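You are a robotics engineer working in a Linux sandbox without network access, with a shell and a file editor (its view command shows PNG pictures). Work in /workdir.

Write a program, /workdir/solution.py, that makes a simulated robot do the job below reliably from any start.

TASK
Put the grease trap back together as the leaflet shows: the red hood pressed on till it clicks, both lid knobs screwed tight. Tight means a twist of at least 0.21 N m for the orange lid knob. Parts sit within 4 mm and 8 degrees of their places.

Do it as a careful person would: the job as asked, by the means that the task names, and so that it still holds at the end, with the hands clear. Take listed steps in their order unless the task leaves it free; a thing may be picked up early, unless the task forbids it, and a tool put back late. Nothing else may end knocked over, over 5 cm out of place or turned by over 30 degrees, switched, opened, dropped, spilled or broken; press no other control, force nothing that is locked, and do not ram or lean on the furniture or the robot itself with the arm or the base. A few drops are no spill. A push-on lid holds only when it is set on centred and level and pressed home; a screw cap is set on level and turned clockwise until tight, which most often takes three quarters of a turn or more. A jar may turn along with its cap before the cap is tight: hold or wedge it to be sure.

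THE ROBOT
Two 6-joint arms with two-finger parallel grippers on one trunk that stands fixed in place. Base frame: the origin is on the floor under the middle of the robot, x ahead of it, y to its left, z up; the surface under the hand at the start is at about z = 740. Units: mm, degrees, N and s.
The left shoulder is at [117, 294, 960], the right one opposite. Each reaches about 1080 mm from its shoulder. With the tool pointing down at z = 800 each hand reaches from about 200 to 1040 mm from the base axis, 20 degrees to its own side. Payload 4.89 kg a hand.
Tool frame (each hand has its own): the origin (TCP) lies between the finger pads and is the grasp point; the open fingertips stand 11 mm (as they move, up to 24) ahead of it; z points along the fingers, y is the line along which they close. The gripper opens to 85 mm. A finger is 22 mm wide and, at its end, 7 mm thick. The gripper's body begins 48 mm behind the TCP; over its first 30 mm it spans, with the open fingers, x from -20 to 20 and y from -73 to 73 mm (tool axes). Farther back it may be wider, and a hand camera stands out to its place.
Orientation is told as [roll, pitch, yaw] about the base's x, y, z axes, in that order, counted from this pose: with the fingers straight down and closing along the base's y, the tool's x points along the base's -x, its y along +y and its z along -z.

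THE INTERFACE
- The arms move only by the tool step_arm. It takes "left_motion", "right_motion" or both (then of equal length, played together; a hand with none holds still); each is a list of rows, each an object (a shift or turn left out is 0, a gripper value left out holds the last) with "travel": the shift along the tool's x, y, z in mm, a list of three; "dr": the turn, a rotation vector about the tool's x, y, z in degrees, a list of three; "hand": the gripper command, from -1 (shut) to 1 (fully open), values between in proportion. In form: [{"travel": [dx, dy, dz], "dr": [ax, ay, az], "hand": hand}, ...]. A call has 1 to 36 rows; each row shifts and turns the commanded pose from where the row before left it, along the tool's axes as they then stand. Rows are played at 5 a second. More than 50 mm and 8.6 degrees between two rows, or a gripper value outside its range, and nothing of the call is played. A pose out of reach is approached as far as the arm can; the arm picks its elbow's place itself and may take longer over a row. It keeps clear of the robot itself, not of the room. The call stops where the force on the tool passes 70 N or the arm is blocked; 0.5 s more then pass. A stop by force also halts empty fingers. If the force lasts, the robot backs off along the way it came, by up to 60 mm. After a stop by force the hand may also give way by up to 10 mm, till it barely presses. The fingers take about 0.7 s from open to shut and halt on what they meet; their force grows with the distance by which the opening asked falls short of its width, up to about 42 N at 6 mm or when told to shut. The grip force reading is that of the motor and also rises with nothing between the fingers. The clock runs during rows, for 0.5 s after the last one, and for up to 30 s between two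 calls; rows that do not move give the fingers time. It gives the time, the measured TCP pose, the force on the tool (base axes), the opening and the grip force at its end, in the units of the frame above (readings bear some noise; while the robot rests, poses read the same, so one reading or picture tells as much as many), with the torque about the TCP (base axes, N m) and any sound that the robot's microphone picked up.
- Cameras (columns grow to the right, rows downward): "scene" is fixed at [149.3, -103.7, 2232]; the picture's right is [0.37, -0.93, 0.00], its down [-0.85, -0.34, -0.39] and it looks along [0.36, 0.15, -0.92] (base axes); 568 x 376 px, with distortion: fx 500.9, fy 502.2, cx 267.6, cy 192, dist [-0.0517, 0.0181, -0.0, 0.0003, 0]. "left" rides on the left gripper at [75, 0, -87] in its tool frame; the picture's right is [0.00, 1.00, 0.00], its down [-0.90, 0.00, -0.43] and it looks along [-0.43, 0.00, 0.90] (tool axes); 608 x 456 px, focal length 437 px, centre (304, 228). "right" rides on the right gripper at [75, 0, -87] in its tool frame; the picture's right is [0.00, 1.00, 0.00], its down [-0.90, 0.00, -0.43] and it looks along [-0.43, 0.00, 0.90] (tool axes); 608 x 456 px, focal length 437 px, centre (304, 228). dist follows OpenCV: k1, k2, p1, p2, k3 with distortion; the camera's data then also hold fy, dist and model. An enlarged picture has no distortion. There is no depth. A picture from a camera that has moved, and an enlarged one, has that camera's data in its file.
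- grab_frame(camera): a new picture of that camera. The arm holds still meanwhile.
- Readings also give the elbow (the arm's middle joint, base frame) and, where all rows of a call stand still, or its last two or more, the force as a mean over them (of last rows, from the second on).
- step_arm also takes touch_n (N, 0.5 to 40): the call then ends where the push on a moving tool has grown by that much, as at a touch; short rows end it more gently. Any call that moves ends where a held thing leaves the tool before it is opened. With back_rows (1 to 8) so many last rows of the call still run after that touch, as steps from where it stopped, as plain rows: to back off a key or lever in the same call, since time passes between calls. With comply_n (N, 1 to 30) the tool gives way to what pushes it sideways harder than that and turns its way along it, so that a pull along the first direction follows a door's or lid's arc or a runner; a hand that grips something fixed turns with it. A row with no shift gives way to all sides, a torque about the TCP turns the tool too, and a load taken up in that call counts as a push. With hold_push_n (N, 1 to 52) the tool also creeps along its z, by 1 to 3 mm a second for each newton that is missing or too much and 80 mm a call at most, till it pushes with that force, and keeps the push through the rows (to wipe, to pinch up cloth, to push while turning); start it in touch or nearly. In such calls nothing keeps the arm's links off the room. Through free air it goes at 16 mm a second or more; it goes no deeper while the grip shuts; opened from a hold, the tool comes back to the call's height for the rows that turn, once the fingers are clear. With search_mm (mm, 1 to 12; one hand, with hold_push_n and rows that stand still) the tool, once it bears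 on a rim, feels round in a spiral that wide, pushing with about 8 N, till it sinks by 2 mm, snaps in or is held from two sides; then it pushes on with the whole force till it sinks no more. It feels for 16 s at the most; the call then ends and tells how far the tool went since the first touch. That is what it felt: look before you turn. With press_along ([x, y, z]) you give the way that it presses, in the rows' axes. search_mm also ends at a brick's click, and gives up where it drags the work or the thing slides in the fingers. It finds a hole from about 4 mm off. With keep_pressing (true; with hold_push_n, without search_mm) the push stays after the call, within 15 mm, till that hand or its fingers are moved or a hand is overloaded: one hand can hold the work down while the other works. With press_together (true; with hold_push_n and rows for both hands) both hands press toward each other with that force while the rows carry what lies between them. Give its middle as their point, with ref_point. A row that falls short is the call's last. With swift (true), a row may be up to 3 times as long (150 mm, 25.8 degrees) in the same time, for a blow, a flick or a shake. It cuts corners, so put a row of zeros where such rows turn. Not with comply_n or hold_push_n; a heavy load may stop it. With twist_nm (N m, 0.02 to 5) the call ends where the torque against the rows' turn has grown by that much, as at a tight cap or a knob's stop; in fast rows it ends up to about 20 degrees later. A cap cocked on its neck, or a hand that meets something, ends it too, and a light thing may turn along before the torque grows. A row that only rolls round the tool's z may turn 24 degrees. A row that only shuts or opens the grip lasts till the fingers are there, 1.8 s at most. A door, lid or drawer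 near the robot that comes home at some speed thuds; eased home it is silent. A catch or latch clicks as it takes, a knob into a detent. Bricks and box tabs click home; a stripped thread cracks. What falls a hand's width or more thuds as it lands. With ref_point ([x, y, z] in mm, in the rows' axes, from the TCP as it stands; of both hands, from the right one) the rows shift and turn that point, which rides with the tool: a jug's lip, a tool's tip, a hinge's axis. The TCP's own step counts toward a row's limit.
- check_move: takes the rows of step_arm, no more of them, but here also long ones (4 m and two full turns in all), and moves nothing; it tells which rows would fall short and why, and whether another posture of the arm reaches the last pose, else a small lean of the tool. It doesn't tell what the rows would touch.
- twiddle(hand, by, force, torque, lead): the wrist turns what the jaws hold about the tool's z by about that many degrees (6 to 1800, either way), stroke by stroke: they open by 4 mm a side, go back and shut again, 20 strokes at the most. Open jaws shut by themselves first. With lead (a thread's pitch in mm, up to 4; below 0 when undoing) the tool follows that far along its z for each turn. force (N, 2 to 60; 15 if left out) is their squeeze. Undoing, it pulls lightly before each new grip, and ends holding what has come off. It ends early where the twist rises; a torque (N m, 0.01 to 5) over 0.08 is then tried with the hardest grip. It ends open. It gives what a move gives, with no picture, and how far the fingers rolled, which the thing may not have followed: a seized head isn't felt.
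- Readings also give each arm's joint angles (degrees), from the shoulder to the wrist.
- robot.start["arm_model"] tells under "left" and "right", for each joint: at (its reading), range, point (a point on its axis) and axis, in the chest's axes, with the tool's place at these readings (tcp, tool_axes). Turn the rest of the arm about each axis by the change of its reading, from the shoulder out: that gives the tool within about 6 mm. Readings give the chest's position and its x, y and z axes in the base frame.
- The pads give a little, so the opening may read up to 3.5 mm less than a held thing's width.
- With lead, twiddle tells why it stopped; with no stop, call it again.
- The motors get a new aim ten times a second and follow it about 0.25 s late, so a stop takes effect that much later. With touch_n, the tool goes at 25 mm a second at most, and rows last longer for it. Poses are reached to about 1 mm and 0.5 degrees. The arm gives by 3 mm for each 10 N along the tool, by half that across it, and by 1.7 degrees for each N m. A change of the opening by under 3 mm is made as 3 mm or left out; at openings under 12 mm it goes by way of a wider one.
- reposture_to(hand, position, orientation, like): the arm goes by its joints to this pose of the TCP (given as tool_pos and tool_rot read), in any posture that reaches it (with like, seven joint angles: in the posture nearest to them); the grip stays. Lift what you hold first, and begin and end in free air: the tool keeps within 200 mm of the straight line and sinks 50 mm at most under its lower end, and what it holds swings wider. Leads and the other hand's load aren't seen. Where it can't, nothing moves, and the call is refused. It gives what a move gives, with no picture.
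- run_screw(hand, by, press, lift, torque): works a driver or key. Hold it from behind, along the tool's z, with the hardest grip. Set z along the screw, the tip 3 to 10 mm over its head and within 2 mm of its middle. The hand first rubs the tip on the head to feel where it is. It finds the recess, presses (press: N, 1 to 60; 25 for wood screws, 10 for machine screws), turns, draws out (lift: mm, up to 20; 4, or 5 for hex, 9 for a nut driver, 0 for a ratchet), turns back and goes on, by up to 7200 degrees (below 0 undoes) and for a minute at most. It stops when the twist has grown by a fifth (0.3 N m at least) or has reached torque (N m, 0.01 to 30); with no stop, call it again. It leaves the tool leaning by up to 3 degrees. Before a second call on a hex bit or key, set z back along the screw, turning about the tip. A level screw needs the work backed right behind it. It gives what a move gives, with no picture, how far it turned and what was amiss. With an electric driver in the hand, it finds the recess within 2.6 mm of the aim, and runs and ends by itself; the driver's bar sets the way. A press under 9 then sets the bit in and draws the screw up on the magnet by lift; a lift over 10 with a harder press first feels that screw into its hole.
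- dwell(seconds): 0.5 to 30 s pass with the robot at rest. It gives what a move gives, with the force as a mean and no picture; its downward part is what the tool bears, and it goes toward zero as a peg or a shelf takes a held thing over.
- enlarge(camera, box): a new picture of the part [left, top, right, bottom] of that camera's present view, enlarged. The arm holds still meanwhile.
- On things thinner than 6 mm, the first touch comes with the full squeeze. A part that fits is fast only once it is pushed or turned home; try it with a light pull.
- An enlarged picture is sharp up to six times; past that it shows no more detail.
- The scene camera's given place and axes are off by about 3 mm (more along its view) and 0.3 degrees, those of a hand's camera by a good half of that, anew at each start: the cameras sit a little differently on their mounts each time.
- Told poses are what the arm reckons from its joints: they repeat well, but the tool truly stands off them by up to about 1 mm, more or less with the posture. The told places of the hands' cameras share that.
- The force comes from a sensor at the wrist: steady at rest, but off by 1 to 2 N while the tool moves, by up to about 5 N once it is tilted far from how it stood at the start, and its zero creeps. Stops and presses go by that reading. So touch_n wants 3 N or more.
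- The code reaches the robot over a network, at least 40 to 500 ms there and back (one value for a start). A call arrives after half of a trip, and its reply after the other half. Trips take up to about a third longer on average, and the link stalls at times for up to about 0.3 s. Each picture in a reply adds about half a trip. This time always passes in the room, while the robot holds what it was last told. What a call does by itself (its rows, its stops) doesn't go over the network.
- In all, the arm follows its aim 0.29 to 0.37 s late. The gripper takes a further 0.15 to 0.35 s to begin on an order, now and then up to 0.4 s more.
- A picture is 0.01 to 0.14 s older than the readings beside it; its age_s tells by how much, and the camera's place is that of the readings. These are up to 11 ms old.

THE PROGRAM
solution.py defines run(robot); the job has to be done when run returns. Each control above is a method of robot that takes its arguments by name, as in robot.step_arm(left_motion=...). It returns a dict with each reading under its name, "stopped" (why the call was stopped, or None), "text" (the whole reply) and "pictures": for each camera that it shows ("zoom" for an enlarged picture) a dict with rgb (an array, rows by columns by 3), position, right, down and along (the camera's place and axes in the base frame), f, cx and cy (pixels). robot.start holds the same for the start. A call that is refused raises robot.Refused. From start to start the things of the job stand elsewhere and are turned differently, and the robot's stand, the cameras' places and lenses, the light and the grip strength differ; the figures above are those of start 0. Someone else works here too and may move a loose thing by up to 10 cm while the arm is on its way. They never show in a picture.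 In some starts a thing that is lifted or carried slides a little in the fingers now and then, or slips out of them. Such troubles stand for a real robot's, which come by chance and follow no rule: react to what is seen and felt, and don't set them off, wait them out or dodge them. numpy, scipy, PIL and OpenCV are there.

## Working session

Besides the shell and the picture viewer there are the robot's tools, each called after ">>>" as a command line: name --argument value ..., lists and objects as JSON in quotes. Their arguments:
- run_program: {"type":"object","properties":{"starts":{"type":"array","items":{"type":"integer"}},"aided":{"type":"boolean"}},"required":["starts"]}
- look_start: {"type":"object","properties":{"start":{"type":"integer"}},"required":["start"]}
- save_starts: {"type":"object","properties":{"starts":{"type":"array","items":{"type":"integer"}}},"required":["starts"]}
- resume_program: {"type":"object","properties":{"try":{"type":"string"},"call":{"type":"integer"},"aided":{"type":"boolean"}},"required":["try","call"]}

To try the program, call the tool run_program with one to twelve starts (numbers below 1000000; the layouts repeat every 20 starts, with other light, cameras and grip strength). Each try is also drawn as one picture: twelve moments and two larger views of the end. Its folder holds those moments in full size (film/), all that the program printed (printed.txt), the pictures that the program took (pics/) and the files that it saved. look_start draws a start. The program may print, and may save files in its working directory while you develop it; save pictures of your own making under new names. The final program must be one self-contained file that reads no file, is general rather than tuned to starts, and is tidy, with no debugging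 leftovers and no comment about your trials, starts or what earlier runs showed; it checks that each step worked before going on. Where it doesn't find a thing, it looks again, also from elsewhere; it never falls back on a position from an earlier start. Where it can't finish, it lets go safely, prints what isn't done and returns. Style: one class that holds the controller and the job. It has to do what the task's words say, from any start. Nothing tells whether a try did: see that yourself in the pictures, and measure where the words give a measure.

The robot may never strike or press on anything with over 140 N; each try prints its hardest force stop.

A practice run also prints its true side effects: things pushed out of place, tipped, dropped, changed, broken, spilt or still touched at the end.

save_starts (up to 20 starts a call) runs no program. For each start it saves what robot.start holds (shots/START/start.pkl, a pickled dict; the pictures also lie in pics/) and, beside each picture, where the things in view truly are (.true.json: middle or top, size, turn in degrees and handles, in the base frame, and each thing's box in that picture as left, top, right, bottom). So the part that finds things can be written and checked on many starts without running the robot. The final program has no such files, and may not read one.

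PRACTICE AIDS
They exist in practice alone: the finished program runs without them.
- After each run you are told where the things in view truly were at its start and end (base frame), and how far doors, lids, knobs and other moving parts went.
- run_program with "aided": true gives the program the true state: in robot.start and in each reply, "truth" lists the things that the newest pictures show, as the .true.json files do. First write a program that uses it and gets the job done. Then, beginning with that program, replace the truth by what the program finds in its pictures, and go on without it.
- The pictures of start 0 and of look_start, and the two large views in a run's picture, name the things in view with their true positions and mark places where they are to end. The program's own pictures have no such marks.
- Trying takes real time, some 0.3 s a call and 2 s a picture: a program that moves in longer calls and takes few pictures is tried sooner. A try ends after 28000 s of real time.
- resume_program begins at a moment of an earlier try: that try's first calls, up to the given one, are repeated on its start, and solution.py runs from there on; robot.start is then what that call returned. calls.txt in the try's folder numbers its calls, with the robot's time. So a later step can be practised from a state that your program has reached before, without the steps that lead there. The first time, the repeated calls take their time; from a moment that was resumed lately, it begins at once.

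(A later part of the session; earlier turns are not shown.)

```bash
cd /workdir; cat src/b_vision.py; cat base.py; cat tmp/dev.py; cat tmp/t_find.py
```

```text
# ---------------------------------------------------------------- seeing

HUES = {"red": (-20, 12), "orange": (13, 33), "yellow": (36, 64), "green": (85, 170), "blue": (195, 245)}

# How far a fit may stray from its first guess: x, y, z and the turns about them, in the thing's frame.
STANDING = (30, 30, 0.4, 0.03, 0.03, 20)
ANY_HEIGHT = (30, 30, 5, 0.03, 0.03, 20)
IN_HAND = (10, 0.3, 10, 0.2, 8, 0.2)
CAMERA_PLAY = (2, 2, 2, 0.25, 0.25, 0.25)


def make_view(picture, camera, covers):
    """A picture made ready for measuring; covers are the point sets of things that block the view."""
    rgb = picture["rgb"].astype(np.float32)
    view = SimpleNamespace(image=cv2.GaussianBlur(rgb, (0, 0), 0.8), pose=camera, f=picture["f"],
                           centre=np.array([picture["cx"], picture["cy"]]) - 0.5)
    view.usable = np.zeros(rgb.shape[:2], np.uint8)
    view.usable[3:-3, 3:-3] = 1
    for points in covers:
        hull = cv2.convexHull(np.clip(project(view, points), -9999, 9999).round().astype(np.int32))
        cv2.fillConvexPoly(view.usable, hull, 0)
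    hue, saturation, value = cv2.split(cv2.cvtColor(view.image / 255, cv2.COLOR_RGB2HSV))
    hue = (hue + 60) % 360 - 60
    view.colours = {name: (hue > low) & (hue < high) & (value > 0.08)
                    & (saturation > (0.35 if name in ("green", "blue") else 0.5))
                    for name, (low, high) in HUES.items()}
    span = np.ones((int(view.f / 40) | 1,) * 2, np.uint8)
    view.colours["bright"] = (saturation < 0.4) & (value > 1.06 * cv2.morphologyEx(value, cv2.MORPH_OPEN, span))
    view.colours["dark"] = (saturation < 0.4) & (value < 0.65 * np.percentile(value[view.usable > 0], 90))
    return view


def project(view, points):
    local = apply(inv(view.pose), points)
    return view.f * local[:, :2] / np.maximum(local[:, 2:], 1) + view.centre


def lookup(mask, pixels):
    """The mask's values at these pixels; False outside the picture."""
    column, row = pixels.round().astype(int).T
    inside = (column >= 0) & (column < mask.shape[1]) & (row >= 0) & (row < mask.shape[0])
    return inside & (mask[row * inside, column * inside] > 0)


def in_sight(view, thing, pose, points):
    """Which of the thing's points neither its own boxes nor the hand hide."""
    ray = (apply(inv(pose), view.pose[:3, 3]) - points)[:, None] + 1e-9
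    low = (thing.screens[:, 0] + 0.6 - points[:, None]) / ray
    high = (thing.screens[:, 1] - 0.6 - points[:, None]) / ray
    enters, leaves = np.minimum(low, high).max(axis=2), np.maximum(low, high).min(axis=2)
    hidden = ((enters < leaves) & (leaves > 0)).any(axis=1)
    return ~hidden & lookup(view.usable, project(view, apply(pose, points)))


def visible_edges(view, thing, pose):
    edges = thing.edges
    to_eye = apply(inv(pose), view.pose[:3, 3]) - edges[:, :3]
    first, second = ((edges[:, k:k + 3] * to_eye).sum(axis=1) > 0 for k in (6, 9))
    edges = edges[(first ^ second) | (first & (edges[:, 12] > 0))]
    return edges[in_sight(view, thing, pose, edges[:, :3])]


def match_edges(view, pose, edges, span):
    """For each edge sample: its normal in the picture, how far along it the picture's edge
    lies, and whether there is one within the span (pixels)."""
    pixels = project(view, apply(pose, edges[:, :3]))
    tangent = project(view, apply(pose, edges[:, :3] + 0.1 * edges[:, 3:6])) - pixels
    tangent /= norm(tangent, axis=1, keepdims=True) + 1e-9
    normal = tangent[:, ::-1] * (-1, 1)
    steps = np.arange(-span - 1, span + 1.1, 0.5)
    grid = pixels[:, None] + steps[:, None] * normal[:, None]
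    profile = sum(cv2.remap(view.image, (grid + side * tangent[:, None]).astype(np.float32), None,
                            cv2.INTER_LINEAR, borderMode=cv2.BORDER_REPLICATE) for side in (-2, 0, 2)) / 3
    slope = norm(profile[:, 2:] - profile[:, :-2], axis=2)
    before, here, after, steps = slope[:, :-2], slope[:, 1:-1], slope[:, 2:], steps[2:-2]
    peaks = ((here > before) & (here >= after) & (here > 3)) * np.sqrt(here) * np.exp(-(steps / span) ** 2)
    best = np.arange(len(edges)), peaks.argmax(axis=1)
    bend = np.minimum(before[best] - 2 * here[best] + after[best], -1e-6)
    return normal, steps[best[1]] + np.clip(0.25 * (before[best] - after[best]) / bend, -0.3, 0.3), peaks[best] > 0


def fit(thing, guess, views, play, spans=(8, 5, 3, 2, 1.5), camera_play=None):
    """Moves a thing from its guessed pose till its edges lie on those of the views. With
    camera_play the camera's seat on the hand is fitted too, and the views are put right.
    Gives the pose, the share of the edges that were found, and the camera's shift."""
    play = np.r_[play, camera_play or np.full(6, 1e-4)]
    if thing.is_round:
        play[5] = 1e-4
    state, cameras, support = np.zeros(12), [view.pose for view in views], 0.0
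    pose, shift = guess, np.eye(4)
    for span in np.repeat(spans, 2):
        matrix, vector, hits = np.diag(play ** -2.0), -state * play ** -2.0, []
        for view in views:
            edges = visible_edges(view, thing, pose)
            if len(edges) < 8:
                continue
            normal, miss, found = match_edges(view, pose, edges, span)
            to_camera = inv(view.pose) @ pose
            seen = apply(to_camera, edges[:, :3])
            pull = np.c_[normal, -(normal * seen[:, :2]).sum(axis=1) / seen[:, 2]] * view.f / seen[:, 2:]
            local = pull @ to_camera[:3, :3]
            rows = np.c_[local, np.radians(np.cross(edges[:, :3], local)), -pull, -np.radians(np.cross(seen, pull))]
            weight = found / (1 + (3 * miss / span) ** 2) * min(1.0, 120 / len(edges)) * 4 / span ** 2
            matrix += rows.T @ (rows * weight[:, None])
            vector += rows.T @ (miss * weight)
            hits.extend(found & (abs(miss) < 1.2))
        if not hits:
            break
        state += np.linalg.solve(matrix, vector)
        pose, support = guess @ rigid(state[:3], state[3:6]), np.mean(hits)
        if camera_play:
            shift = rigid(state[6:9], state[9:])
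            for view, camera in zip(views, cameras):
                view.pose = camera @ shift
    return SimpleNamespace(pose=pose, support=support, shift=shift)


def paint_share(view, thing, pose):
    """The share of a thing's marks in view that have their colour."""
    hits = []
    for colour, points in thing.marks.items():
        points = points[in_sight(view, thing, pose, points)]
        near = cv2.dilate(view.colours[colour].astype(np.uint8), np.ones((3, 3), np.uint8))
        hits.extend(lookup(near, project(view, apply(pose, points))))
    return np.mean(hits) if len(hits) > 3 else 0.0


def edge_field(view, thing, origin, size, cell):
    """The picture laid flat on the level of origin, as the doubled direction of its edges."""
    to_camera = inv(view.pose)
    lens = np.array([[view.f, 0, view.centre[0]], [0, view.f, view.centre[1]], [0, 0, 1]])
    warp = lens @ np.c_[to_camera[:3, :2] * cell, apply(to_camera, origin)]

    def flat(image):
        return cv2.warpPerspective(image, warp, (size, size), flags=cv2.INTER_LINEAR | cv2.WARP_INVERSE_MAP)

    gate = cv2.erode(flat(view.usable), np.ones((5, 5), np.uint8))
    if thing.colour:
        gate &= flat(cv2.dilate(view.colours[thing.colour].astype(np.uint8), np.ones((9, 9), np.uint8)))
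    image = flat(cv2.GaussianBlur(view.image, (0, 0), cell / 3))
    dx, dy = (cv2.Sobel(image, -1, *order, scale=1 / 8) for order in ((1, 0), (0, 1)))
    xx, yy, xy = (cv2.GaussianBlur((a * b).sum(axis=2), (0, 0), 1.0) for a, b in ((dx, dx), (dy, dy), (dx, dy)))
    return np.dstack([yy - xx, -2 * xy]) * (gate / (xx + yy + 20))[..., None].astype(np.float32)


def outline_places(view, thing, floor, middle, radius, count):
    """The poses within a square round middle at which the thing's outline best matches the picture."""
    outline = thing.edges[(abs(thing.edges[:, 2] - thing.level) < 1.5) & (thing.edges[:, 5] == 0)]
    extent = norm(outline[:, :2], axis=1).max()
    cell = float(np.clip(extent / 40, min(1.5, extent / 8), 3.0))
    half, reach = int(extent / cell) + 2, int(radius / cell)
    origin = np.r_[middle[:2] - (half + reach) * cell, floor + thing.level]
    field = edge_field(view, thing, origin, 2 * (half + reach) + 1, cell)
    if not field.any():
        return []
    left, top, width, height = cv2.boundingRect(field.any(axis=2).astype(np.uint8))
    left, top = max(0, left - half), max(0, top - half)
    field = field[top:top + height + 2 * half + 1, left:left + width + 2 * half + 1]
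    if min(field.shape[:2]) <= 2 * half:
        return []
    best, best_yaw = -1.0, 0.0
    for yaw in [0] if thing.is_round else range(0, 180, 3):
        spin = upright(yaw=yaw)
        column, row = (apply(spin, outline[:, :3])[:, :2] / cell + half).round().astype(int).T
        angle = 2 * np.arctan2(*apply(spin, outline[:, 3:6])[:, 1::-1].T)
        template = np.zeros((2 * half + 1, 2 * half + 1, 2), np.float32)
        np.add.at(template, (row, column), np.c_[np.cos(angle), np.sin(angle)] / len(outline))
        score = cv2.matchTemplate(field, template, cv2.TM_CCORR)
        best_yaw, best = np.where(score > best, yaw, best_yaw), np.maximum(score, best)
    places = []
    for _ in range(count):
        _, score, _, (column, row) = cv2.minMaxLoc(best)
        if score < 0.25:
            break
        position = origin[:2] + (np.array([column + left, row + top]) + half) * cell
        places.append(upright((*position, floor), best_yaw[row, column]))
        cv2.circle(best, (column, row), int(min(20, extent) / cell), -1.0, -1)
    return places


def find(view, thing, floor, near=None, radius=130):
    """The thing's likely poses in a view, standing at the height floor: pairs of score and pose, best first."""
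    if near is None:
        axis, eye = view.pose[:3, 2], view.pose[:3, 3]
        middle, radius = eye + axis * (floor - eye[2]) / axis[2], eye[2] - floor
    else:
        middle = near[:3, 3]
    found = []
    for place in outline_places(view, thing, floor, middle, radius, 8):
        place = max((place, place @ upright(yaw=180)), key=lambda pose: paint_share(view, thing, pose))
        if paint_share(view, thing, place) > 0.2:
            result = fit(thing, place, [view], STANDING, spans=(5, 3, 2))
            found.append((result.support * paint_share(view, thing, result.pose), result.pose))
    return sorted(found, key=lambda pair: -pair[0])
import numpy as np, pickle, cv2
from scipy.spatial.transform import Rotation as Rot
R0=np.diag([-1.,1,-1])
def rpy2R(r): return Rot.from_euler('xyz',r,degrees=True).as_matrix()@R0
CAMP=np.array([75.,0,-87]); 
def ik(h,p,R):
    s=1 if h=='left' else -1
    b=np.array([60,420*s,960.]); w=p-242*R[:,2]-b
    r=np.hypot(w[0],w[1])
    if r<140: return None
    head=np.arctan2(w[1],w[0])+s*np.arcsin(134/r)
    e=np.array([np.cos(head),np.sin(head),0]); n=np.array([-e[1],e[0],0])
    a=np.cross(R[:,2],n); a/=np.linalg.norm(a)
    w4=w-100*a; d=np.hypot(w4@e,w4[2])
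    q6=np.degrees(np.arctan2(-R[:,0]@np.cross(R[:,2],a)*-1,-R[:,0]@a))
    return d,np.degrees(head),s*q6
class B:
    def __init__(s,robot):
        s.r=robot; s.last=robot.start; s.n=0
    def pose(s,h): return np.array(s.last[h+'_tool_pos'],float), rpy2R(s.last[h+'_tool_rot'])
    def rows(s,h,p,R,step=45,ang=8,hand=None):
        p0,Ra=s.pose(h)
        rv=Rot.from_matrix(Ra.T@R).as_rotvec(degrees=True)
        n=int(max(1,np.ceil(np.linalg.norm(p-p0)/step),np.ceil(np.linalg.norm(rv)/ang)))
        out=[];Rc=Ra
        for i in range(n):
            d={'travel':[float(x) for x in Rc.T@(p-p0)/n],'dr':[float(x) for x in rv/n]}
            if hand is not None: d['hand']=hand
            out.append(d); Rc=Rc@Rot.from_rotvec(rv/n,degrees=True).as_matrix()
        return out
    def go(s,h,p,rpy,step=45,hand=None,**k):
        p=np.array(p,float)
        rows=s.rows(h,p,rpy2R(rpy),step,hand=hand)
        s.last=s.r.step_arm(**{h+'_motion':rows},**k)
        print(file=open('log.txt','a'),*(h,'go',p.round(1),rpy,'->',s.last[h+'_tool_pos'],s.last[h+'_tool_rot'],s.last['stopped'],s.last[h+'_force'],s.last[h+'_grip_width'],s.last[h+'_joint angles'][-4:],np.round(ik(h,*s.pose(h)),1)))
        return s.last
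    def save(s,name,pic,h):
        pic=dict(pic); pic['tool']=s.pose(h); pic['hand']=h
        pickle.dump(pic,open(name+'.pkl','wb'))
    def shot(s,h,name):
        o=s.r.grab_frame(camera=h); s.save(name,o['pictures'][h],h); return o['pictures'][h]
    def zoom(s,h,box,name):
        o=s.r.enlarge(camera=h,box=box); s.save(name,o['pictures']['zoom'],h); return o['pictures']['zoom']
    def look(s,h,t,dist,pitch,yaw,name,z=None,row=200):
        R=rpy2R([0,pitch,yaw]); a=np.radians(25.5)
        along=np.array([-np.sin(a),0,np.cos(a)]); down=np.array([-np.cos(a),0,-np.sin(a)])
        d=along+down*(row-228)/437; d/=np.linalg.norm(d)
        p=np.array(t,float)-R@(CAMP+dist*d)
        s.go(h,p,[0,pitch,yaw]); s.last=s.r.dwell(seconds=0.5)
        s.shot(h,name)
        if z: s.zoom(h,[int(304-304/z),int(row-228/z),int(304+304/z),int(row+228/z)],name+'z')
import sys,pickle,json,time
G={}
exec(open('src/a_shapes.py').read()+open('src/b_vision.py').read(),globals())
np.set_printoptions(suppress=True,linewidth=200)
TN={'trap':'steel grease trap','standpipe':'white standpipe','hood':'red pipe hood','blue baffle':'blue baffle','yellow weir plate':'yellow weir plate','basket':'green strainer basket','lid':'grey trap lid','lid knob':'orange lid knob'}
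def campose(p):
    T=np.eye(4); T[:3,:3]=np.array([p['right'],p['down'],p['along']]).T; T[:3,3]=p['position']; return T
def truth(i):
    a={}
    for h in('left','right','scene'):
        for t in json.load(open(f'shots/{i%20}/pics/000_{h}.true.json'))['things']: a[(t['name'],*t['centre'])]=t
    return list(a.values())
def draw(view,items=(),mask=True):
    im=view.image[:,:,::-1].astype(np.uint8).copy()
    if mask: cv2.drawContours(im,cv2.findContours(view.usable,cv2.RETR_LIST,cv2.CHAIN_APPROX_SIMPLE)[0],-1,(255,0,255),1)
    for th,pose in items:
        for u in project(view,apply(pose,visible_edges(view,th,pose)[:,:3])): cv2.circle(im,tuple((u*16).astype(int)),14,(255,255,0),-1,cv2.LINE_AA,4)
    return im
def mont(ims,cols,sc=1):
    ims=list(ims)
    while len(ims)%cols: ims.append(ims[0]*0)
    cv2.imwrite('tmp/m.png',cv2.resize(np.vstack([np.hstack(ims[i:i+cols]) for i in range(0,len(ims),cols)]),None,fx=sc,fy=sc,interpolation=cv2.INTER_AREA))
exec(open('tmp/dev.py').read())
import collections
good=collections.defaultdict(list); bad=collections.defaultdict(list); miss=collections.defaultdict(list); tm=collections.Counter(); ims=[]
for i in range(20):
    s=pickle.load(open(f'shots/{i}/start.pkl','rb')); tr=truth(i)
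    for h in HANDS:
        p=s['pictures'][h]; tool=pointing_down(s[h+'_tool_pos'])
        v=make_view(p,campose(p),[apply(tool,corners(b)) for b in finger_boxes(85)]); items=[]
        for th in (TRAP,)+PARTS:
            t0=time.time(); F=find(v,th,TABLE+th.foot); tm[th.name]+=time.time()-t0
            ts=[t for t in tr if t['name']==TN[th.name]]; hit=set()
            for sc,pose in F:
                d=[norm(pose[:2,3]-t['centre'][:2]) for t in ts]; k=int(np.argmin(d))
                if d[k]<8 and (th is not TRAP or abs(wrap(yaw_of(pose)-ts[k]['yaw']))<5):
                    if k not in hit: good[th.name].append(round(sc,2)); hit.add(k)
                elif sc>.25: bad[th.name].append((round(sc,2),i,h[0],int(d[k])))
                if sc>.5: items.append((th,pose))
            for k,t in enumerate(ts):
                u=project(v,[[*t['centre'][:2],TABLE+th.level]])
                if k not in hit and lookup(cv2.erode(v.usable,np.ones((41,41),np.uint8)),u)[0]: miss[th.name].append((i,h[0]))
        ims.append(draw(v,items))
for th in (TRAP,)+PARTS:
    n=th.name; print(n,'t',round(tm[n]/40,2),'good',[float(x) for x in sorted(good[n])],'\n   bad',[(float(a),*b) for a,*b in sorted(bad[n])[::-1][:6]],'miss',miss[n])
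mont(ims[:6],3,.9)
```

View /workdir/start0/pics/000_scene.png

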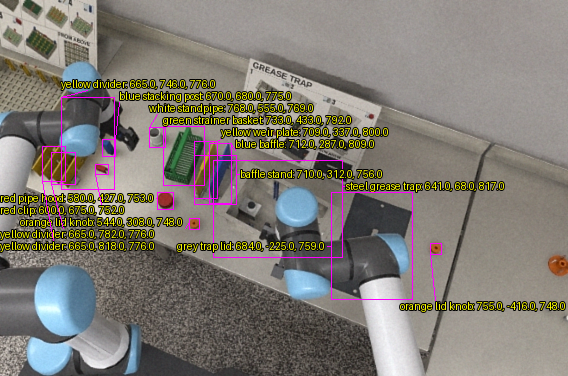

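```bash
cd /workdir; ls runs/*; cat shots/0/pics/000_scene.true.json | head -120; cat solution.py | tail -40; python3 -c "
import pickle
s=pickle.load(open('shots/0/start.pkl','rb'))
print(s.keys()); print(s['text']); print(s['pictures']['scene'].keys())"
```

```text
runs/002_start1:
pics

runs/003_start0:
calls.txt
film
film.png
leaf.pkl
leaf2.pkl
leafs.pkl
leafz.pkl
pics
printed.txt
solution.py

runs/004_start0:
calls.txt
film
film.png
leaf.pkl
lz00.pkl
lz01.pkl
lz02.pkl
lz10.pkl
lz11.pkl
lz12.pkl
lz20.pkl
lz21.pkl
lz22.pkl
pics
printed.txt
solution.py
t0.pkl
t1.pkl
t2.pkl
t3.pkl
t4.pkl

runs/005_start0:
calls.txt
film
film.png
pics
printed.txt
solution.py

runs/006_start0:
b0.pkl
b0z.pkl
b1.pkl
b1z.pkl
b2.pkl
b2z.pkl
calls.txt
film
film.png
h0.pkl
h0z.pkl
h1.pkl
h1z.pkl
h2.pkl
h2z.pkl
k0.pkl
k0z.pkl
k1.pkl
k1z.pkl
k2.pkl
k2z.pkl
l0.pkl
l0z.pkl
l1.pkl
l1z.pkl
l2.pkl
l2z.pkl
l3.pkl
l4.pkl
l5.pkl
l5z.pkl
p0.pkl
p0z.pkl
p1.pkl
p1z.pkl
p2.pkl
p2z.pkl
p3.pkl
p3z.pkl
p4.pkl
p4z.pkl
pics
printed.txt
s0.pkl
s0z.pkl
s1.pkl
s1z.pkl
s2.pkl
s2z.pkl
solution.py

runs/007_start0:
T0.pkl
T1.pkl
T2.pkl
T3.pkl
calls.txt
film
film.png
gb0.pkl
gb0z.pkl
gb1.pkl
gb1z.pkl
gb2.pkl
gb2z.pkl
gb3.pkl
gb3z.pkl
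gy0.pkl
gy0z.pkl
gy1.pkl
gy1z.pkl
gy3.pkl
gy3z.pkl
log.txt
pics
printed.txt
solution.py
sp0.pkl
sp0z.pkl
sp1.pkl
sp1z.pkl
sp2.pkl
sp2z.pkl
st0.pkl
st0z.pkl

runs/008_start0:
calls.txt
film
film.png
g-0.3.pkl
g-0.6.pkl
g-1.pkl
g0.2.pkl
g0.5.pkl
g0.pkl
g1.pkl
log.txt
pics
printed.txt
solution.py

runs/009_start0:
baske.pkl
baskg.pkl
basko.pkl
baskt.pkl
basku.pkl
bluee.pkl
blueg.pkl
blueo.pkl
bluet.pkl
blueu.pkl
calls.txt
film
film.png
hoode.pkl
hoodg.pkl
hoodo.pkl
hoodt.pkl
hoodu.pkl
knob2.pkl
knobg.pkl
knobo.pkl
knobt.pkl
knobu.pkl
lide.pkl
lidg.pkl
lido.pkl
lidt.pkl
lidu.pkl
log.txt
pics
pipee.pkl
pipeg.pkl
pipeo.pkl
pipet.pkl
pipeu.pkl
printed.txt
solution.py
yele.pkl
yelg.pkl
yelo.pkl
yelt.pkl
yelu.pkl

runs/010_start0:
calls.txt
film
film.png
k.pkl
k2.pkl
log.txt
pics
printed.txt
solution.py
{"time_s": 0.0, "things": [{"name": "steel grease trap", "centre": [641.0, 68.0, 817.0], "size": [324.0, 190.0, 155.0], "yaw": 83.0, "tilt": 0, "foot_top_z": [740.0, 895.0], "box": [213, 160, 342, 257]}, {"name": "yellow weir plate", "centre": [709.0, 337.0, 800.0], "size": [12.0, 160.0, 109.0], "yaw": -87.0, "tilt": 0, "foot_top_z": [746.0, 855.0], "box": [194, 141, 217, 198]}, {"name": "blue baffle", "centre": [712.0, 287.0, 809.0], "size": [12.0, 160.0, 127.0], "yaw": -87.0, "tilt": 0, "foot_top_z": [746.0, 873.0], "box": [209, 143, 231, 203]}, {"name": "green strainer basket", "centre": [733.0, 433.0, 792.0], "size": [80.0, 154.0, 104.0], "yaw": 96.0, "tilt": 0, "foot_top_z": [740.0, 844.0], "box": [163, 126, 204, 185]}, {"name": "white standpipe", "centre": [768.0, 555.0, 769.0], "size": [47.0, 47.0, 58.0], "yaw": 116.0, "tilt": 0, "foot_top_z": [740.0, 798.0], "box": [149, 127, 165, 147]}, {"name": "grey trap lid", "centre": [684.0, -225.0, 759.0], "size": [324.0, 190.0, 38.0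], "yaw": 1.0, "tilt": 0, "foot_top_z": [740.0, 778.0], "box": [331, 192, 412, 299]}, {"name": "red pipe hood", "centre": [580.0, 427.0, 753.0], "size": [50.0, 50.0, 26.0], "yaw": 165.0, "tilt": 0, "foot_top_z": [740.0, 766.0], "box": [157, 192, 173, 209]}, {"name": "orange lid knob", "centre": [544.0, 308.0, 748.0], "size": [32.0, 32.0, 17.0], "yaw": -120.0, "tilt": 0, "foot_top_z": [740.0, 757.0], "box": [189, 218, 199, 229]}, {"name": "orange lid knob", "centre": [755.0, -416.0, 748.0], "size": [32.0, 32.0, 17.0], "yaw": -174.0, "tilt": 0, "foot_top_z": [740.0, 757.0], "box": [430, 243, 441, 254]}, {"name": "blue stacking post", "centre": [670.0, 680.0, 775.0], "size": [20.0, 20.0, 70.0], "yaw": -90.0, "tilt": 0, "foot_top_z": [740.0, 810.0], "box": [102, 139, 115, 156]}, {"name": "red clip", "centre": [600.0, 675.0, 752.0], "size": [36.0, 15.0, 24.0], "yaw": -90.0, "tilt": 0, "foot_top_z": [740.0, 764.0], "box": [95, 164, 108, 174]}, {"name": "blue stacking post", "centre": [740.0, 680.0, 775.0], "size": [20.0, 20.0, 70.0], "yaw": -90.0, "tilt": 0, "foot_top_z": [740.0, 810.0]}, {"name": "yellow divider", "centre": [665.0, 746.0, 776.0], "size": [334.0, 4.0, 60.0], "yaw": 0.0, "tilt": 0, "foot_top_z": [746.0, 806.0], "box": [61, 97, 114, 189]}, {"name": "baffle stand", "centre": [710.0, 312.0, 756.0], "size": [90.0, 152.0, 32.0], "yaw": -87.0, "tilt": 0, "foot_top_z": [740.0, 772.0], "box": [194, 155, 236, 204]}, {"name": "yellow divider", "centre": [665.0, 782.0, 776.0], "size": [334.0, 4.0, 60.0], "yaw": 0.0, "tilt": 0, "foot_top_z": [746.0, 806.0], "box": [51, 152, 75, 184]}, {"name": "yellow divider", "centre": [665.0, 818.0, 776.0], "size": [334.0, 4.0, 60.0], "yaw": 0.0, "tilt": 0, "foot_top_z": [746.0, 806.0], "box": [42, 146, 65, 181]}]}        return out
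    def go(s,h,p,rpy,step=45,hand=None,**k):
        p=np.array(p,float)
        rows=s.rows(h,p,rpy2R(rpy),step,hand=hand)
        s.last=s.r.step_arm(**{h+'_motion':rows},**k)
        print(file=open('log.txt','a'),*(h,'go',p.round(1),rpy,'->',s.last[h+'_tool_pos'],s.last[h+'_tool_rot'],s.last['stopped'],s.last[h+'_force'],s.last[h+'_grip_width'],s.last[h+'_joint angles'][-4:],np.round(ik(h,*s.pose(h)),1)))
        return s.last
    def save(s,name,pic,h):
        pic=dict(pic); pic['tool']=s.pose(h); pic['hand']=h
        pickle.dump(pic,open(name+'.pkl','wb'))
    def shot(s,h,name):
        o=s.r.grab_frame(camera=h); s.save(name,o['pictures'][h],h); return o['pictures'][h]
    def zoom(s,h,box,name):
        o=s.r.enlarge(camera=h,box=box); s.save(name,o['pictures']['zoom'],h); return o['pictures']['zoom']
    def look(s,h,t,dist,pitch,yaw,name,z=None,row=200):
        R=rpy2R([0,pitch,yaw]); a=np.radians(25.5)
        along=np.array([-np.sin(a),0,np.cos(a)]); down=np.array([-np.cos(a),0,-np.sin(a)])
        d=along+down*(row-228)/437; d/=np.linalg.norm(d)
        p=np.array(t,float)-R@(CAMP+dist*d)
        s.go(h,p,[0,pitch,yaw]); s.last=s.r.dwell(seconds=0.5)
        s.shot(h,name)
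        if z: s.zoom(h,[int(304-304/z),int(row-228/z),int(304+304/z),int(row+228/z)],name+'z')
def run(robot):
    b=B(robot)
    def P(t,h,o=None):
        o=o or b.last; b.last=o
        extra=[l for l in o['text'].split('\n') if not l.startswith(('left_','right_','time','chest'))]
        print(t,o['time_s'],o[h+'_tool_pos'],o[h+'_tool_rot'],o[h+'_force'],o[h+'_wrist_torque'],o[h+'_grip_width'],extra, [k for k in o if not k.startswith(('left_','right_','time','chest'))])
    P('s','left')
    for i in range(2):
        P('tw','left',robot.twiddle(hand='left',by=1800,force=30,torque=.3,lead=1.25))
    b.shot('left','k')
    G=lambda w: w/42.5-1
    b.go('left',[659,213,1000],[0,0,0])
    b.go('left',[500,100,1000],[0,0,0],hand=-1)
    b.go('left',[510,100,870],[0,0,0])
    b.go('left',[550,95,870],[0,0,0],step=3,touch_n=25); P('push','left')
    b.go('left',[500,100,870],[0,0,0])
    b.go('left',[500,100,1050],[0,0,0])
    b.shot('left','k2')
dict_keys(['stopped', 'text', 'time_s', 'left_tool_pos', 'left_tool_rot', 'left_force', 'left_wrist_torque', 'left_grip_width', 'left_grip_force', 'left_joint angles', 'left_elbow', 'right_tool_pos', 'right_tool_rot', 'right_force', 'right_wrist_torque', 'right_grip_width', 'right_grip_force', 'right_joint angles', 'right_elbow', 'chest position', 'chest axes', 'pictures', 'arm_model'])
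time_s: 0.0
left_tool_pos: [591.0, 513.1, 1066.6]
left_tool_rot: [0.0, 0.0, 0.0]
left_force: [0.0, 0.0, 0.0]
left_wrist_torque: [0.0, 0.0, 0.0]
left_grip_width: 85.3
left_grip_force: 0.1
left_joint angles: [-24.3, 5.0, 0.0, 95.9, 101.0, 90.0, -24.3]
left_elbow: [97.1, 429.0, 1383.0]
right_tool_pos: [473.8, -29.0, 1112.3]
right_tool_rot: [0.0, 0.0, 0.0]
right_force: [0.0, 0.0, 0.0]
right_wrist_torque: [0.0, 0.0, 0.0]
right_grip_width: 85.3
right_grip_force: 0.0
right_joint angles: [29.8, 8.4, 0.0, 85.4, 93.8, 90.0, 29.8]
right_elbow: [110.0, -382.9, 1379.8]
chest position: [0.2, 0.1, 959.9]
chest axes: [[1.0, 0.0, 0.0], [0.0, 1.0, 0.0], [0.0, 0.0, 1.0]]
dict_keys(['position', 'right', 'down', 'along', 'f', 'cx', 'cy', 'fy', 'dist', 'model', 'age_s', 'rgb'])
```

```bash
cd /workdir; cat tmp/mont.py; python3 tmp/mont.py 004_start0 3 0.8 lz00 lz01 lz02 lz10 lz11 lz12 lz20 lz21 lz22; cp tmp/m.png tmp/m1.png; python3 tmp/mont.py 009_start0 4 0.62 pipeg blueg blueo bluet yelg baskg basko baskt lidg lido knobg knobo; cat runs/009_start0/solution.py | sed -n 48,140p
```

```text
import sys,pickle,cv2,numpy as np
run=sys.argv[1]; cols=int(sys.argv[2]); sc=float(sys.argv[3]); names=sys.argv[4:]
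ims=[]
for n in names:
    im=pickle.load(open(f'{run}/{n}.pkl','rb'))['rgb'][:,:,::-1].copy()
    im=cv2.resize(im,(int(608*sc),int(456*sc)),interpolation=cv2.INTER_AREA if sc<1 else cv2.INTER_CUBIC)
    cv2.putText(im,n,(5,18),0,.6,(0,255,255),2); ims.append(im)
while len(ims)%cols: ims.append(ims[0]*0)
cv2.imwrite('tmp/m.png',np.vstack([np.hstack(ims[i:i+cols]) for i in range(0,len(ims),cols)]))
        p=np.array(t,float)-R@(CAMP+dist*d)
        s.go(h,p,[0,pitch,yaw]); s.last=s.r.dwell(seconds=0.5)
        s.shot(h,name)
        if z: s.zoom(h,[int(304-304/z),int(row-228/z),int(304+304/z),int(row+228/z)],name+'z')
def run(robot):
    b=B(robot)
    def P(t,h,o=None):
        o=o or b.last; b.last=o
        extra=[l for l in o['text'].split('\n') if not l.startswith(('left','right','time','chest'))]
        print(t,o['time_s'],o[h+'_tool_pos'],o[h+'_force'],o[h+'_wrist_torque'],o[h+'_grip_width'],o[h+'_grip_force'],o['stopped'],extra)
    a=np.radians(83); u=np.array([np.cos(a),np.sin(a),0]); v=np.array([-u[1],u[0],0]); c=np.array([641,68,0.])-.5*v
    W=lambda x,y,z: c+x*u+y*v+[0,0,z]
    G=lambda w: w/42.5-1
    def step(h,rows,**k): b.last=robot.step_arm(**{h+'_motion':rows},**k); return b.last
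    def fine(h,p,yaw):
        b.go(h,p,[0,0,yaw]); b.go(h,p,[0,0,yaw])
    def pick(n,h,x,y,z,yaw,w,up):
        b.go(h,[x,y,up],[0,0,yaw],hand=G(w)); fine(h,[x,y,z+45],yaw); b.go(h,[x,y,z],[0,0,yaw],step=15); P(n+' at',h)
        P(n+' grip',h,step(h,[{'hand':-1}])); b.shot(h,n+'g')
        b.go(h,[x,y,up],[0,0,yaw],step=25); P(n+' up',h,robot.dwell(seconds=.5)); b.shot(h,n+'u')
    def put(n,h,p,yaw,up,zlow,w,f=6,push=None):
        b.go(h,[p[0],p[1],up],[0,0,yaw]); fine(h,p,yaw); P(n+' over',h); b.shot(h,n+'o')
        b.go(h,[p[0],p[1],zlow],[0,0,yaw],step=5,touch_n=f); P(n+' touch',h); b.shot(h,n+'t')
        if push:
            for F in push: P(n+' push%d'%F,h,step(h,[{}]*5,hold_push_n=F))
        if w:
            P(n+' open',h,step(h,[{'hand':G(w)}])); b.go(h,[p[0],p[1],up],[0,0,yaw]); b.shot(h,n+'e')
    b.go('right',[500,-400,1100],[0,0,0])
    pick('pipe','left',768,555,793,0,65,1000)
    put('pipe','left',W(89,0,870),83,1000,820,55,push=[10,20])
    pick('hood','left',580,427,765,0,70,1000)
    put('hood','left',W(89,0,885),83,1000,840,62,push=[10,20,30])
    pick('blue','left',712,287,873,3,35,1030)
    put('blue','left',W(45,0,1012),-7,1030,850,30)
    pick('yel','left',709,337,855,3,35,1030)
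    put('yel','left',W(-35,0,995),-7,1030,835,30)
    pick('bask','left',733,433,850,6,40,1030)
    put('bask','left',W(-85,0,1000),-7,1030,840,35)
    b.go('left',[544,308,1050],[0,0,0])
    b.go('right',[684,-225,1000],[0,0,0])
    pick('lid','right',684,-225,784,1,40,980)
    put('lid','right',W(0,0,950),83,980,900,40)
    b.go('right',[600,-300,1050],[0,0,0])
    pick('knob','left',544,308,766,0,55,980)
    put('knob','left',W(146,0,930),0,980,895,None,f=4)
    for i in range(3):
        P('tw','left',step('left',[{'dr':[0,0,20]}]*4,hold_push_n=5,twist_nm=.2))
    b.shot('left','knob2')Traceback (most recent call last):
  File "/workdir/tmp/mont.py", line 5, in <module>
    im=pickle.load(open(f'{run}/{n}.pkl','rb'))['rgb'][:,:,::-1].copy()
                   ~~~~^^^^^^^^^^^^^^^^^^^^^^^
FileNotFoundError: [Errno 2] No such file or directory: '004_start0/lz00.pkl'
Traceback (most recent call last):
  File "/workdir/tmp/mont.py", line 5, in <module>
    im=pickle.load(open(f'{run}/{n}.pkl','rb'))['rgb'][:,:,::-1].copy()
                   ~~~~^^^^^^^^^^^^^^^^^^^^^^^
FileNotFoundError: [Errno 2] No such file or directory: '009_start0/pipeg.pkl'
```

View /workdir/tmp/m1.png

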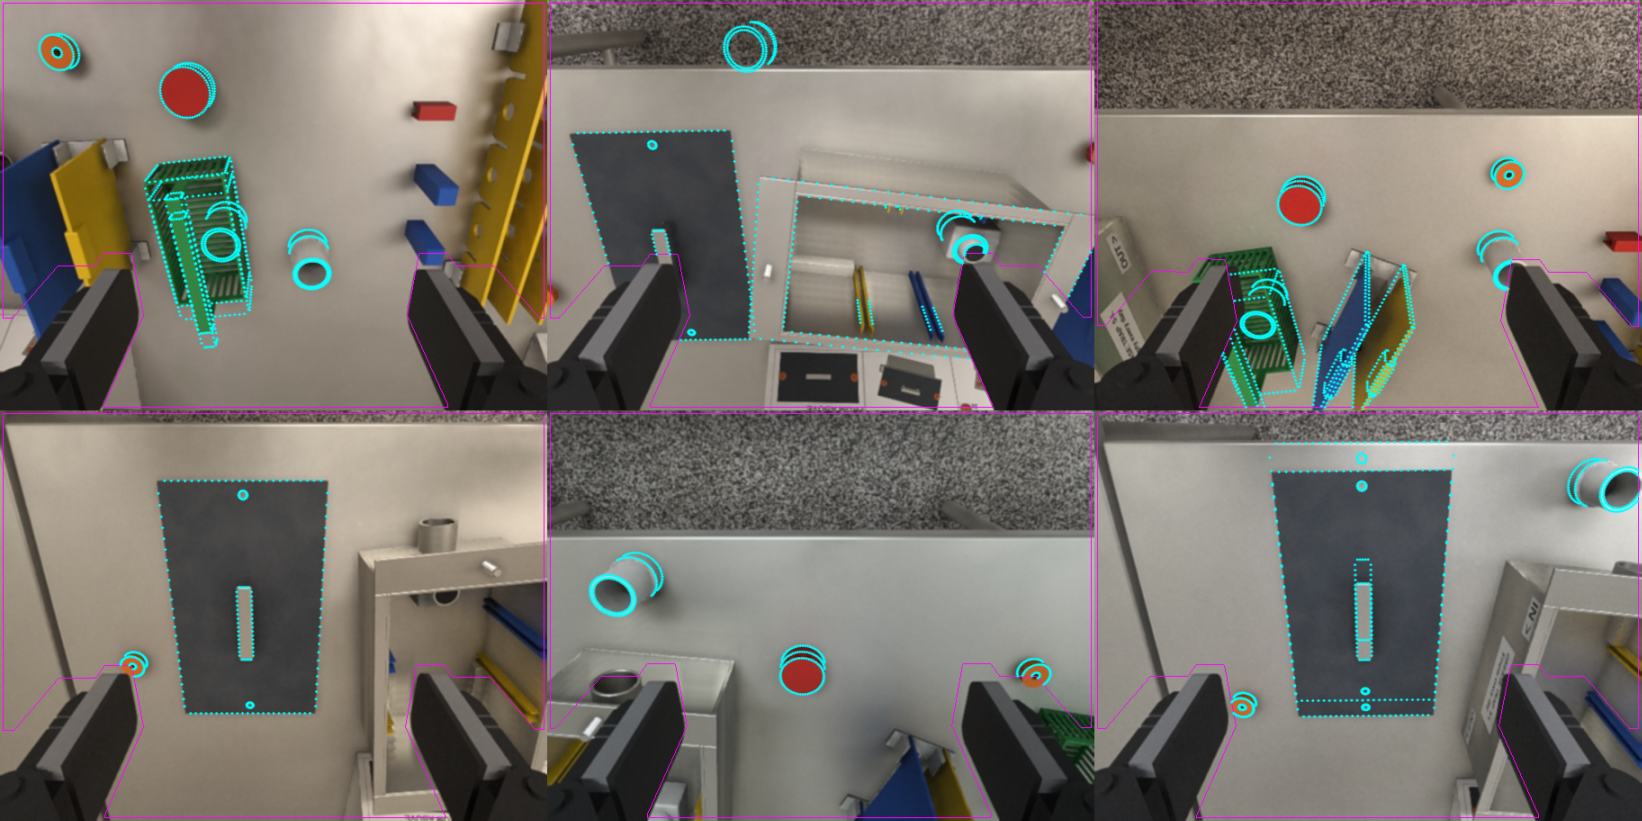

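View /workdir/tmp/m.png

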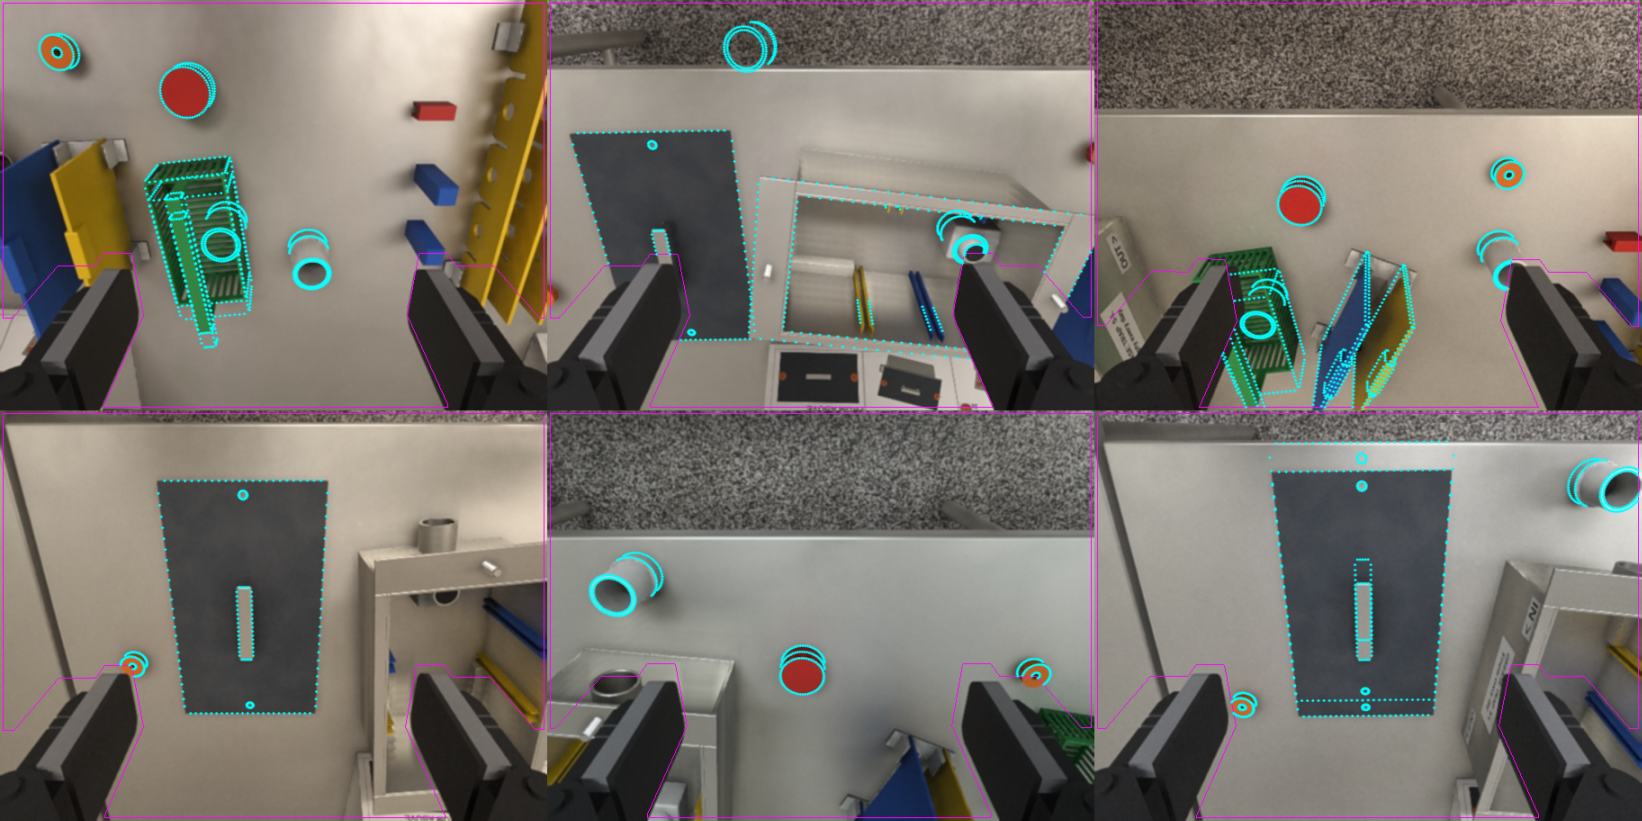

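```bash
cd /workdir; python3 tmp/mont.py runs/004_start0 3 0.7 lz00 lz01 lz02 lz10 lz11 lz12 lz20 lz21 lz22; cp tmp/m.png tmp/m1.png; python3 tmp/mont.py runs/009_start0 4 0.62 pipeg blueg blueo bluet yelg baskg basko baskt lidg lido knobg knobo; cat runs/009_start0/printed.txt | cut -c1-170 | head -60; cat runs/010_start0/printed.txt | cut -c1-400
```

```text
pipe at 8.8 [767.8, 554.9, 793.3] [-0.2, -0.2, -0.1] [0.05, -0.04, 0.0] 65.2 0.0 None []
pipe grip 10.5 [767.8, 554.9, 793.5] [-0.3, -0.5, 0.3] [0.07, -0.03, 0.01] 40.0 42.1 None []
pipe up 14.6 [767.8, 554.7, 994.4] [-0.7, -0.4, -0.4] [0.07, -0.11, -0.01] 0.0 33.9 None []
pipe over 20.9 [651.8, 155.8, 869.8] [-0.5, -0.1, -0.1] [0.04, -0.08, 0.0] 0.0 34.2 None []
pipe touch 24.1 [652.5, 157.2, 825.8] [0.1, -0.2, 1.0] [0.03, -0.03, 0.01] 0.0 32.1 stopped in row 10 (left hand): the force on the tool changed by as much as was asked; 
pipe push10 26.2 [652.5, 157.2, 825.7] [-2.3, 0.9, 9.0] [0.03, 0.05, 0.01] 0.0 31.9 None []
pipe push20 28.1 [652.5, 157.2, 825.7] [-5.5, 1.5, 20.2] [0.1, 0.08, 0.02] 0.0 31.7 None []
pipe open 30.4 [652.3, 157.2, 824.9] [-0.6, 0.1, 0.0] [0.01, -0.09, 0.0] 55.7 0.0 None []
hood at 39.9 [580.6, 426.5, 765.5] [-0.6, 0.1, 0.3] [0.0, -0.1, 0.0] 70.5 0.0 None []
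hood grip 41.7 [580.6, 426.5, 765.3] [-1.0, -0.1, 0.1] [0.03, -0.16, 0.0] 0.0 30.7 None []
hood up 46.1 [580.4, 426.7, 1000.7] [-1.0, 0.1, -0.5] [0.0, -0.14, -0.01] 0.0 30.6 None []
hood over 52.0 [652.4, 155.8, 885.0] [-0.5, 0.1, -0.4] [0.0, -0.08, 0.01] 0.0 30.7 None []
hood touch 55.1 [652.3, 155.4, 840.2] [-0.1, -0.1, 0.0] [0.04, -0.02, 0.01] 0.0 30.5 None []
hood push10 57.3 [652.1, 156.1, 825.8] [-2.9, 1.2, 11.5] [-0.03, -0.01, 0.0] 0.0 32.1 None []
hood push20 59.4 [652.1, 156.1, 825.8] [-4.6, 1.3, 18.4] [0.05, 0.05, -0.01] 0.0 32.0 None []
hood push30 61.2 [652.1, 156.1, 825.8] [-7.7, 2.9, 29.4] [-0.02, 0.1, 0.01] 0.0 32.1 None []
hood open 64.1 [652.4, 156.3, 826.0] [-0.2, 0.1, 0.1] [0.01, -0.04, 0.01] 62.1 0.1 None []
blue at 73.0 [712.1, 286.9, 873.1] [-0.4, 0.5, 0.4] [-0.04, -0.06, 0.0] 35.1 0.0 None []
blue grip 74.6 [712.2, 286.8, 873.3] [-0.2, 0.1, 1.0] [-0.02, -0.09, -0.01] 11.9 41.6 None []
blue up 78.4 [712.1, 287.5, 1029.4] [-0.3, -0.1, -1.2] [0.04, -0.05, -0.01] 11.9 42.2 None []
blue over 82.7 [647.1, 111.7, 1011.8] [-0.1, 0.0, 0.0] [0.01, -0.01, -0.01] 11.9 41.7 None []
blue touch 89.6 [647.9, 112.2, 878.3] [0.2, -0.1, 1.5] [0.01, -0.01, -0.02] 11.9 41.9 stopped in row 30 (left hand): the force on the tool changed by as much as was asked
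blue open 91.5 [647.8, 112.3, 878.4] [0.3, 0.2, 0.6] [-0.01, 0.03, -0.01] 29.9 0.0 None []
yel at 99.8 [709.2, 336.8, 855.3] [-0.6, 0.4, 0.3] [-0.03, -0.1, 0.01] 34.8 0.0 None []
yel grip 101.4 [709.1, 336.7, 855.3] [-0.8, 0.4, 0.2] [-0.01, -0.13, 0.02] 11.9 42.3 None []
yel up 105.2 [708.7, 337.6, 1030.3] [-0.5, 0.3, -1.1] [-0.01, -0.08, -0.02] 11.9 41.7 None []
yel over 109.9 [637.7, 33.0, 994.0] [-0.4, -0.2, -0.6] [0.04, -0.05, 0.02] 11.9 41.9 None []
yel touch 117.0 [636.9, 33.1, 853.4] [0.7, 1.2, 2.1] [0.07, 0.02, -0.03] 11.9 41.7 stopped in row 31 (left hand): the force on the tool changed by as much as was asked; t
yel open 118.7 [637.4, 32.3, 853.2] [-0.2, 0.3, 0.6] [-0.04, -0.02, 0.0] 29.6 0.0 None []
bask at 128.0 [733.8, 433.4, 849.0] [-0.3, -0.3, 0.1] [0.05, -0.05, -0.01] 40.9 0.0 None []
bask grip 129.7 [733.8, 433.5, 849.3] [-0.2, 0.2, 0.6] [0.02, -0.07, -0.01] 13.9 42.4 None []
bask up 133.6 [732.9, 433.2, 1030.2] [0.1, 0.3, -0.7] [-0.01, 0.01, -0.02] 13.9 41.4 None []
bask over 139.1 [630.9, -16.3, 999.5] [-0.1, 0.2, -0.2] [0.02, -0.02, 0.0] 13.9 41.8 None []
bask touch 145.5 [631.2, -15.7, 876.8] [0.0, -0.7, 0.5] [0.11, -0.06, 0.0] 13.9 41.9 stopped in row 27 (left hand): the force on the tool changed by as much as was asked;
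bask open 147.2 [631.3, -15.8, 876.7] [0.0, -0.1, 0.8] [0.03, 0.01, 0.0] 34.8 0.0 None []
lid at 162.0 [684.1, -225.2, 783.7] [-1.0, -0.1, 0.0] [0.02, -0.15, 0.0] 40.0 0.0 None []
lid grip 163.6 [684.0, -225.2, 783.7] [-0.9, -0.1, 1.6] [0.02, 0.15, 0.02] 18.0 41.5 None []
lid up 167.6 [684.9, -224.2, 979.4] [-0.3, -0.2, -3.6] [0.04, -0.05, 0.0] 18.0 41.8 None []
lid over 173.1 [641.7, 67.9, 950.0] [-0.5, 0.1, -3.1] [0.0, -0.08, 0.0] 18.0 42.0 None []
lid touch 176.0 [642.0, 67.8, 918.5] [0.0, 0.0, -2.6] [0.02, -0.05, 0.01] 18.0 42.1 stopped in row 10 (right hand): the force on the tool changed by as much as was asked;
lid open 177.7 [642.0, 67.8, 918.5] [-0.1, -0.3, 0.2] [0.04, -0.03, 0.0] 40.3 0.0 None []
knob at 188.7 [544.1, 307.6, 765.5] [-0.5, -0.2, 0.8] [0.05, -0.06, -0.01] 54.8 0.0 None []
knob grip 190.4 [544.0, 307.6, 765.5] [-0.1, 0.1, 0.9] [0.02, -0.01, -0.01] 31.9 41.5 None []
knob up 194.6 [544.3, 309.5, 980.0] [-0.1, 0.5, 0.2] [-0.05, -0.01, -0.02] 31.9 41.8 None []
knob over 198.8 [659.0, 212.5, 930.2] [-0.4, 0.2, 0.6] [-0.01, -0.06, 0.0] 31.9 41.4 None []
knob touch 201.2 [658.7, 213.5, 909.0] [-0.5, -0.1, 1.3] [0.05, -0.07, 0.02] 31.9 41.4 stopped in row 7 (left hand): the force on the tool changed by as much as was asked
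tw 203.2 [659.0, 213.8, 908.7] [-2.3, 2.9, 5.5] [0.02, -0.01, 0.03] 31.9 42.0 None []
tw 204.9 [659.1, 213.4, 908.6] [0.8, 3.7, 5.0] [-0.03, 0.05, 0.02] 31.9 42.0 None []
tw 206.1 [659.1, 213.2, 908.5] [0.0, 4.3, 5.0] [-0.23, -0.05, 0.02] 31.9 42.1 None []
s 201.2 [658.6, 213.5, 908.9] [0.1, -0.1, -0.2] [-0.5, -0.1, 1.3] [0.05, -0.07, 0.02] 31.9 ["left joints allow a turn about the tool's z of: [180.0, -160.0]", "stopped in row 7 (left hand): the force on the tool changed by as much as was asked; the commanded pose now lies on the row's line, as far along as the tool got"] ['stopped', 'text', "left joints allow a turn about the tool's z of", 'stoppe
tw 271.1 [659.0, 213.8, 906.1] [0.9, 0.1, -159.9] [-0.4, 0.3, 0.6] [-0.01, -0.06, -0.01] 47.6 ['fingers rolled: 1060.0', 'strokes: 7'] ['stopped', 'text', 'fingers rolled', 'strokes', 'truth', 'pictures']
tw 321.1 [659.2, 213.6, 904.5] [-0.6, -0.4, -29.3] [-0.2, 0.4, 0.1] [-0.03, -0.02, -0.02] 47.6 ['fingers rolled: 385.0', 'strokes: 5', 'stopped: the twist at the wrist rose to the torque asked for'] ['stopped', 'text', 'fingers rolled', 'strokes', 'truth', 'pictures']
push 330.1 [548.0, 94.6, 869.9] [-0.2, 0.2, 0.0] [-8.6, 1.5, 2.6] [-0.1, -0.02, -0.06] 0.0 ["left joints allow a turn about the tool's z of: [190.0, -150.0]"] ['stopped', 'text', "left joints allow a turn about the tool's z of", 'truth', 'pictures']
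```

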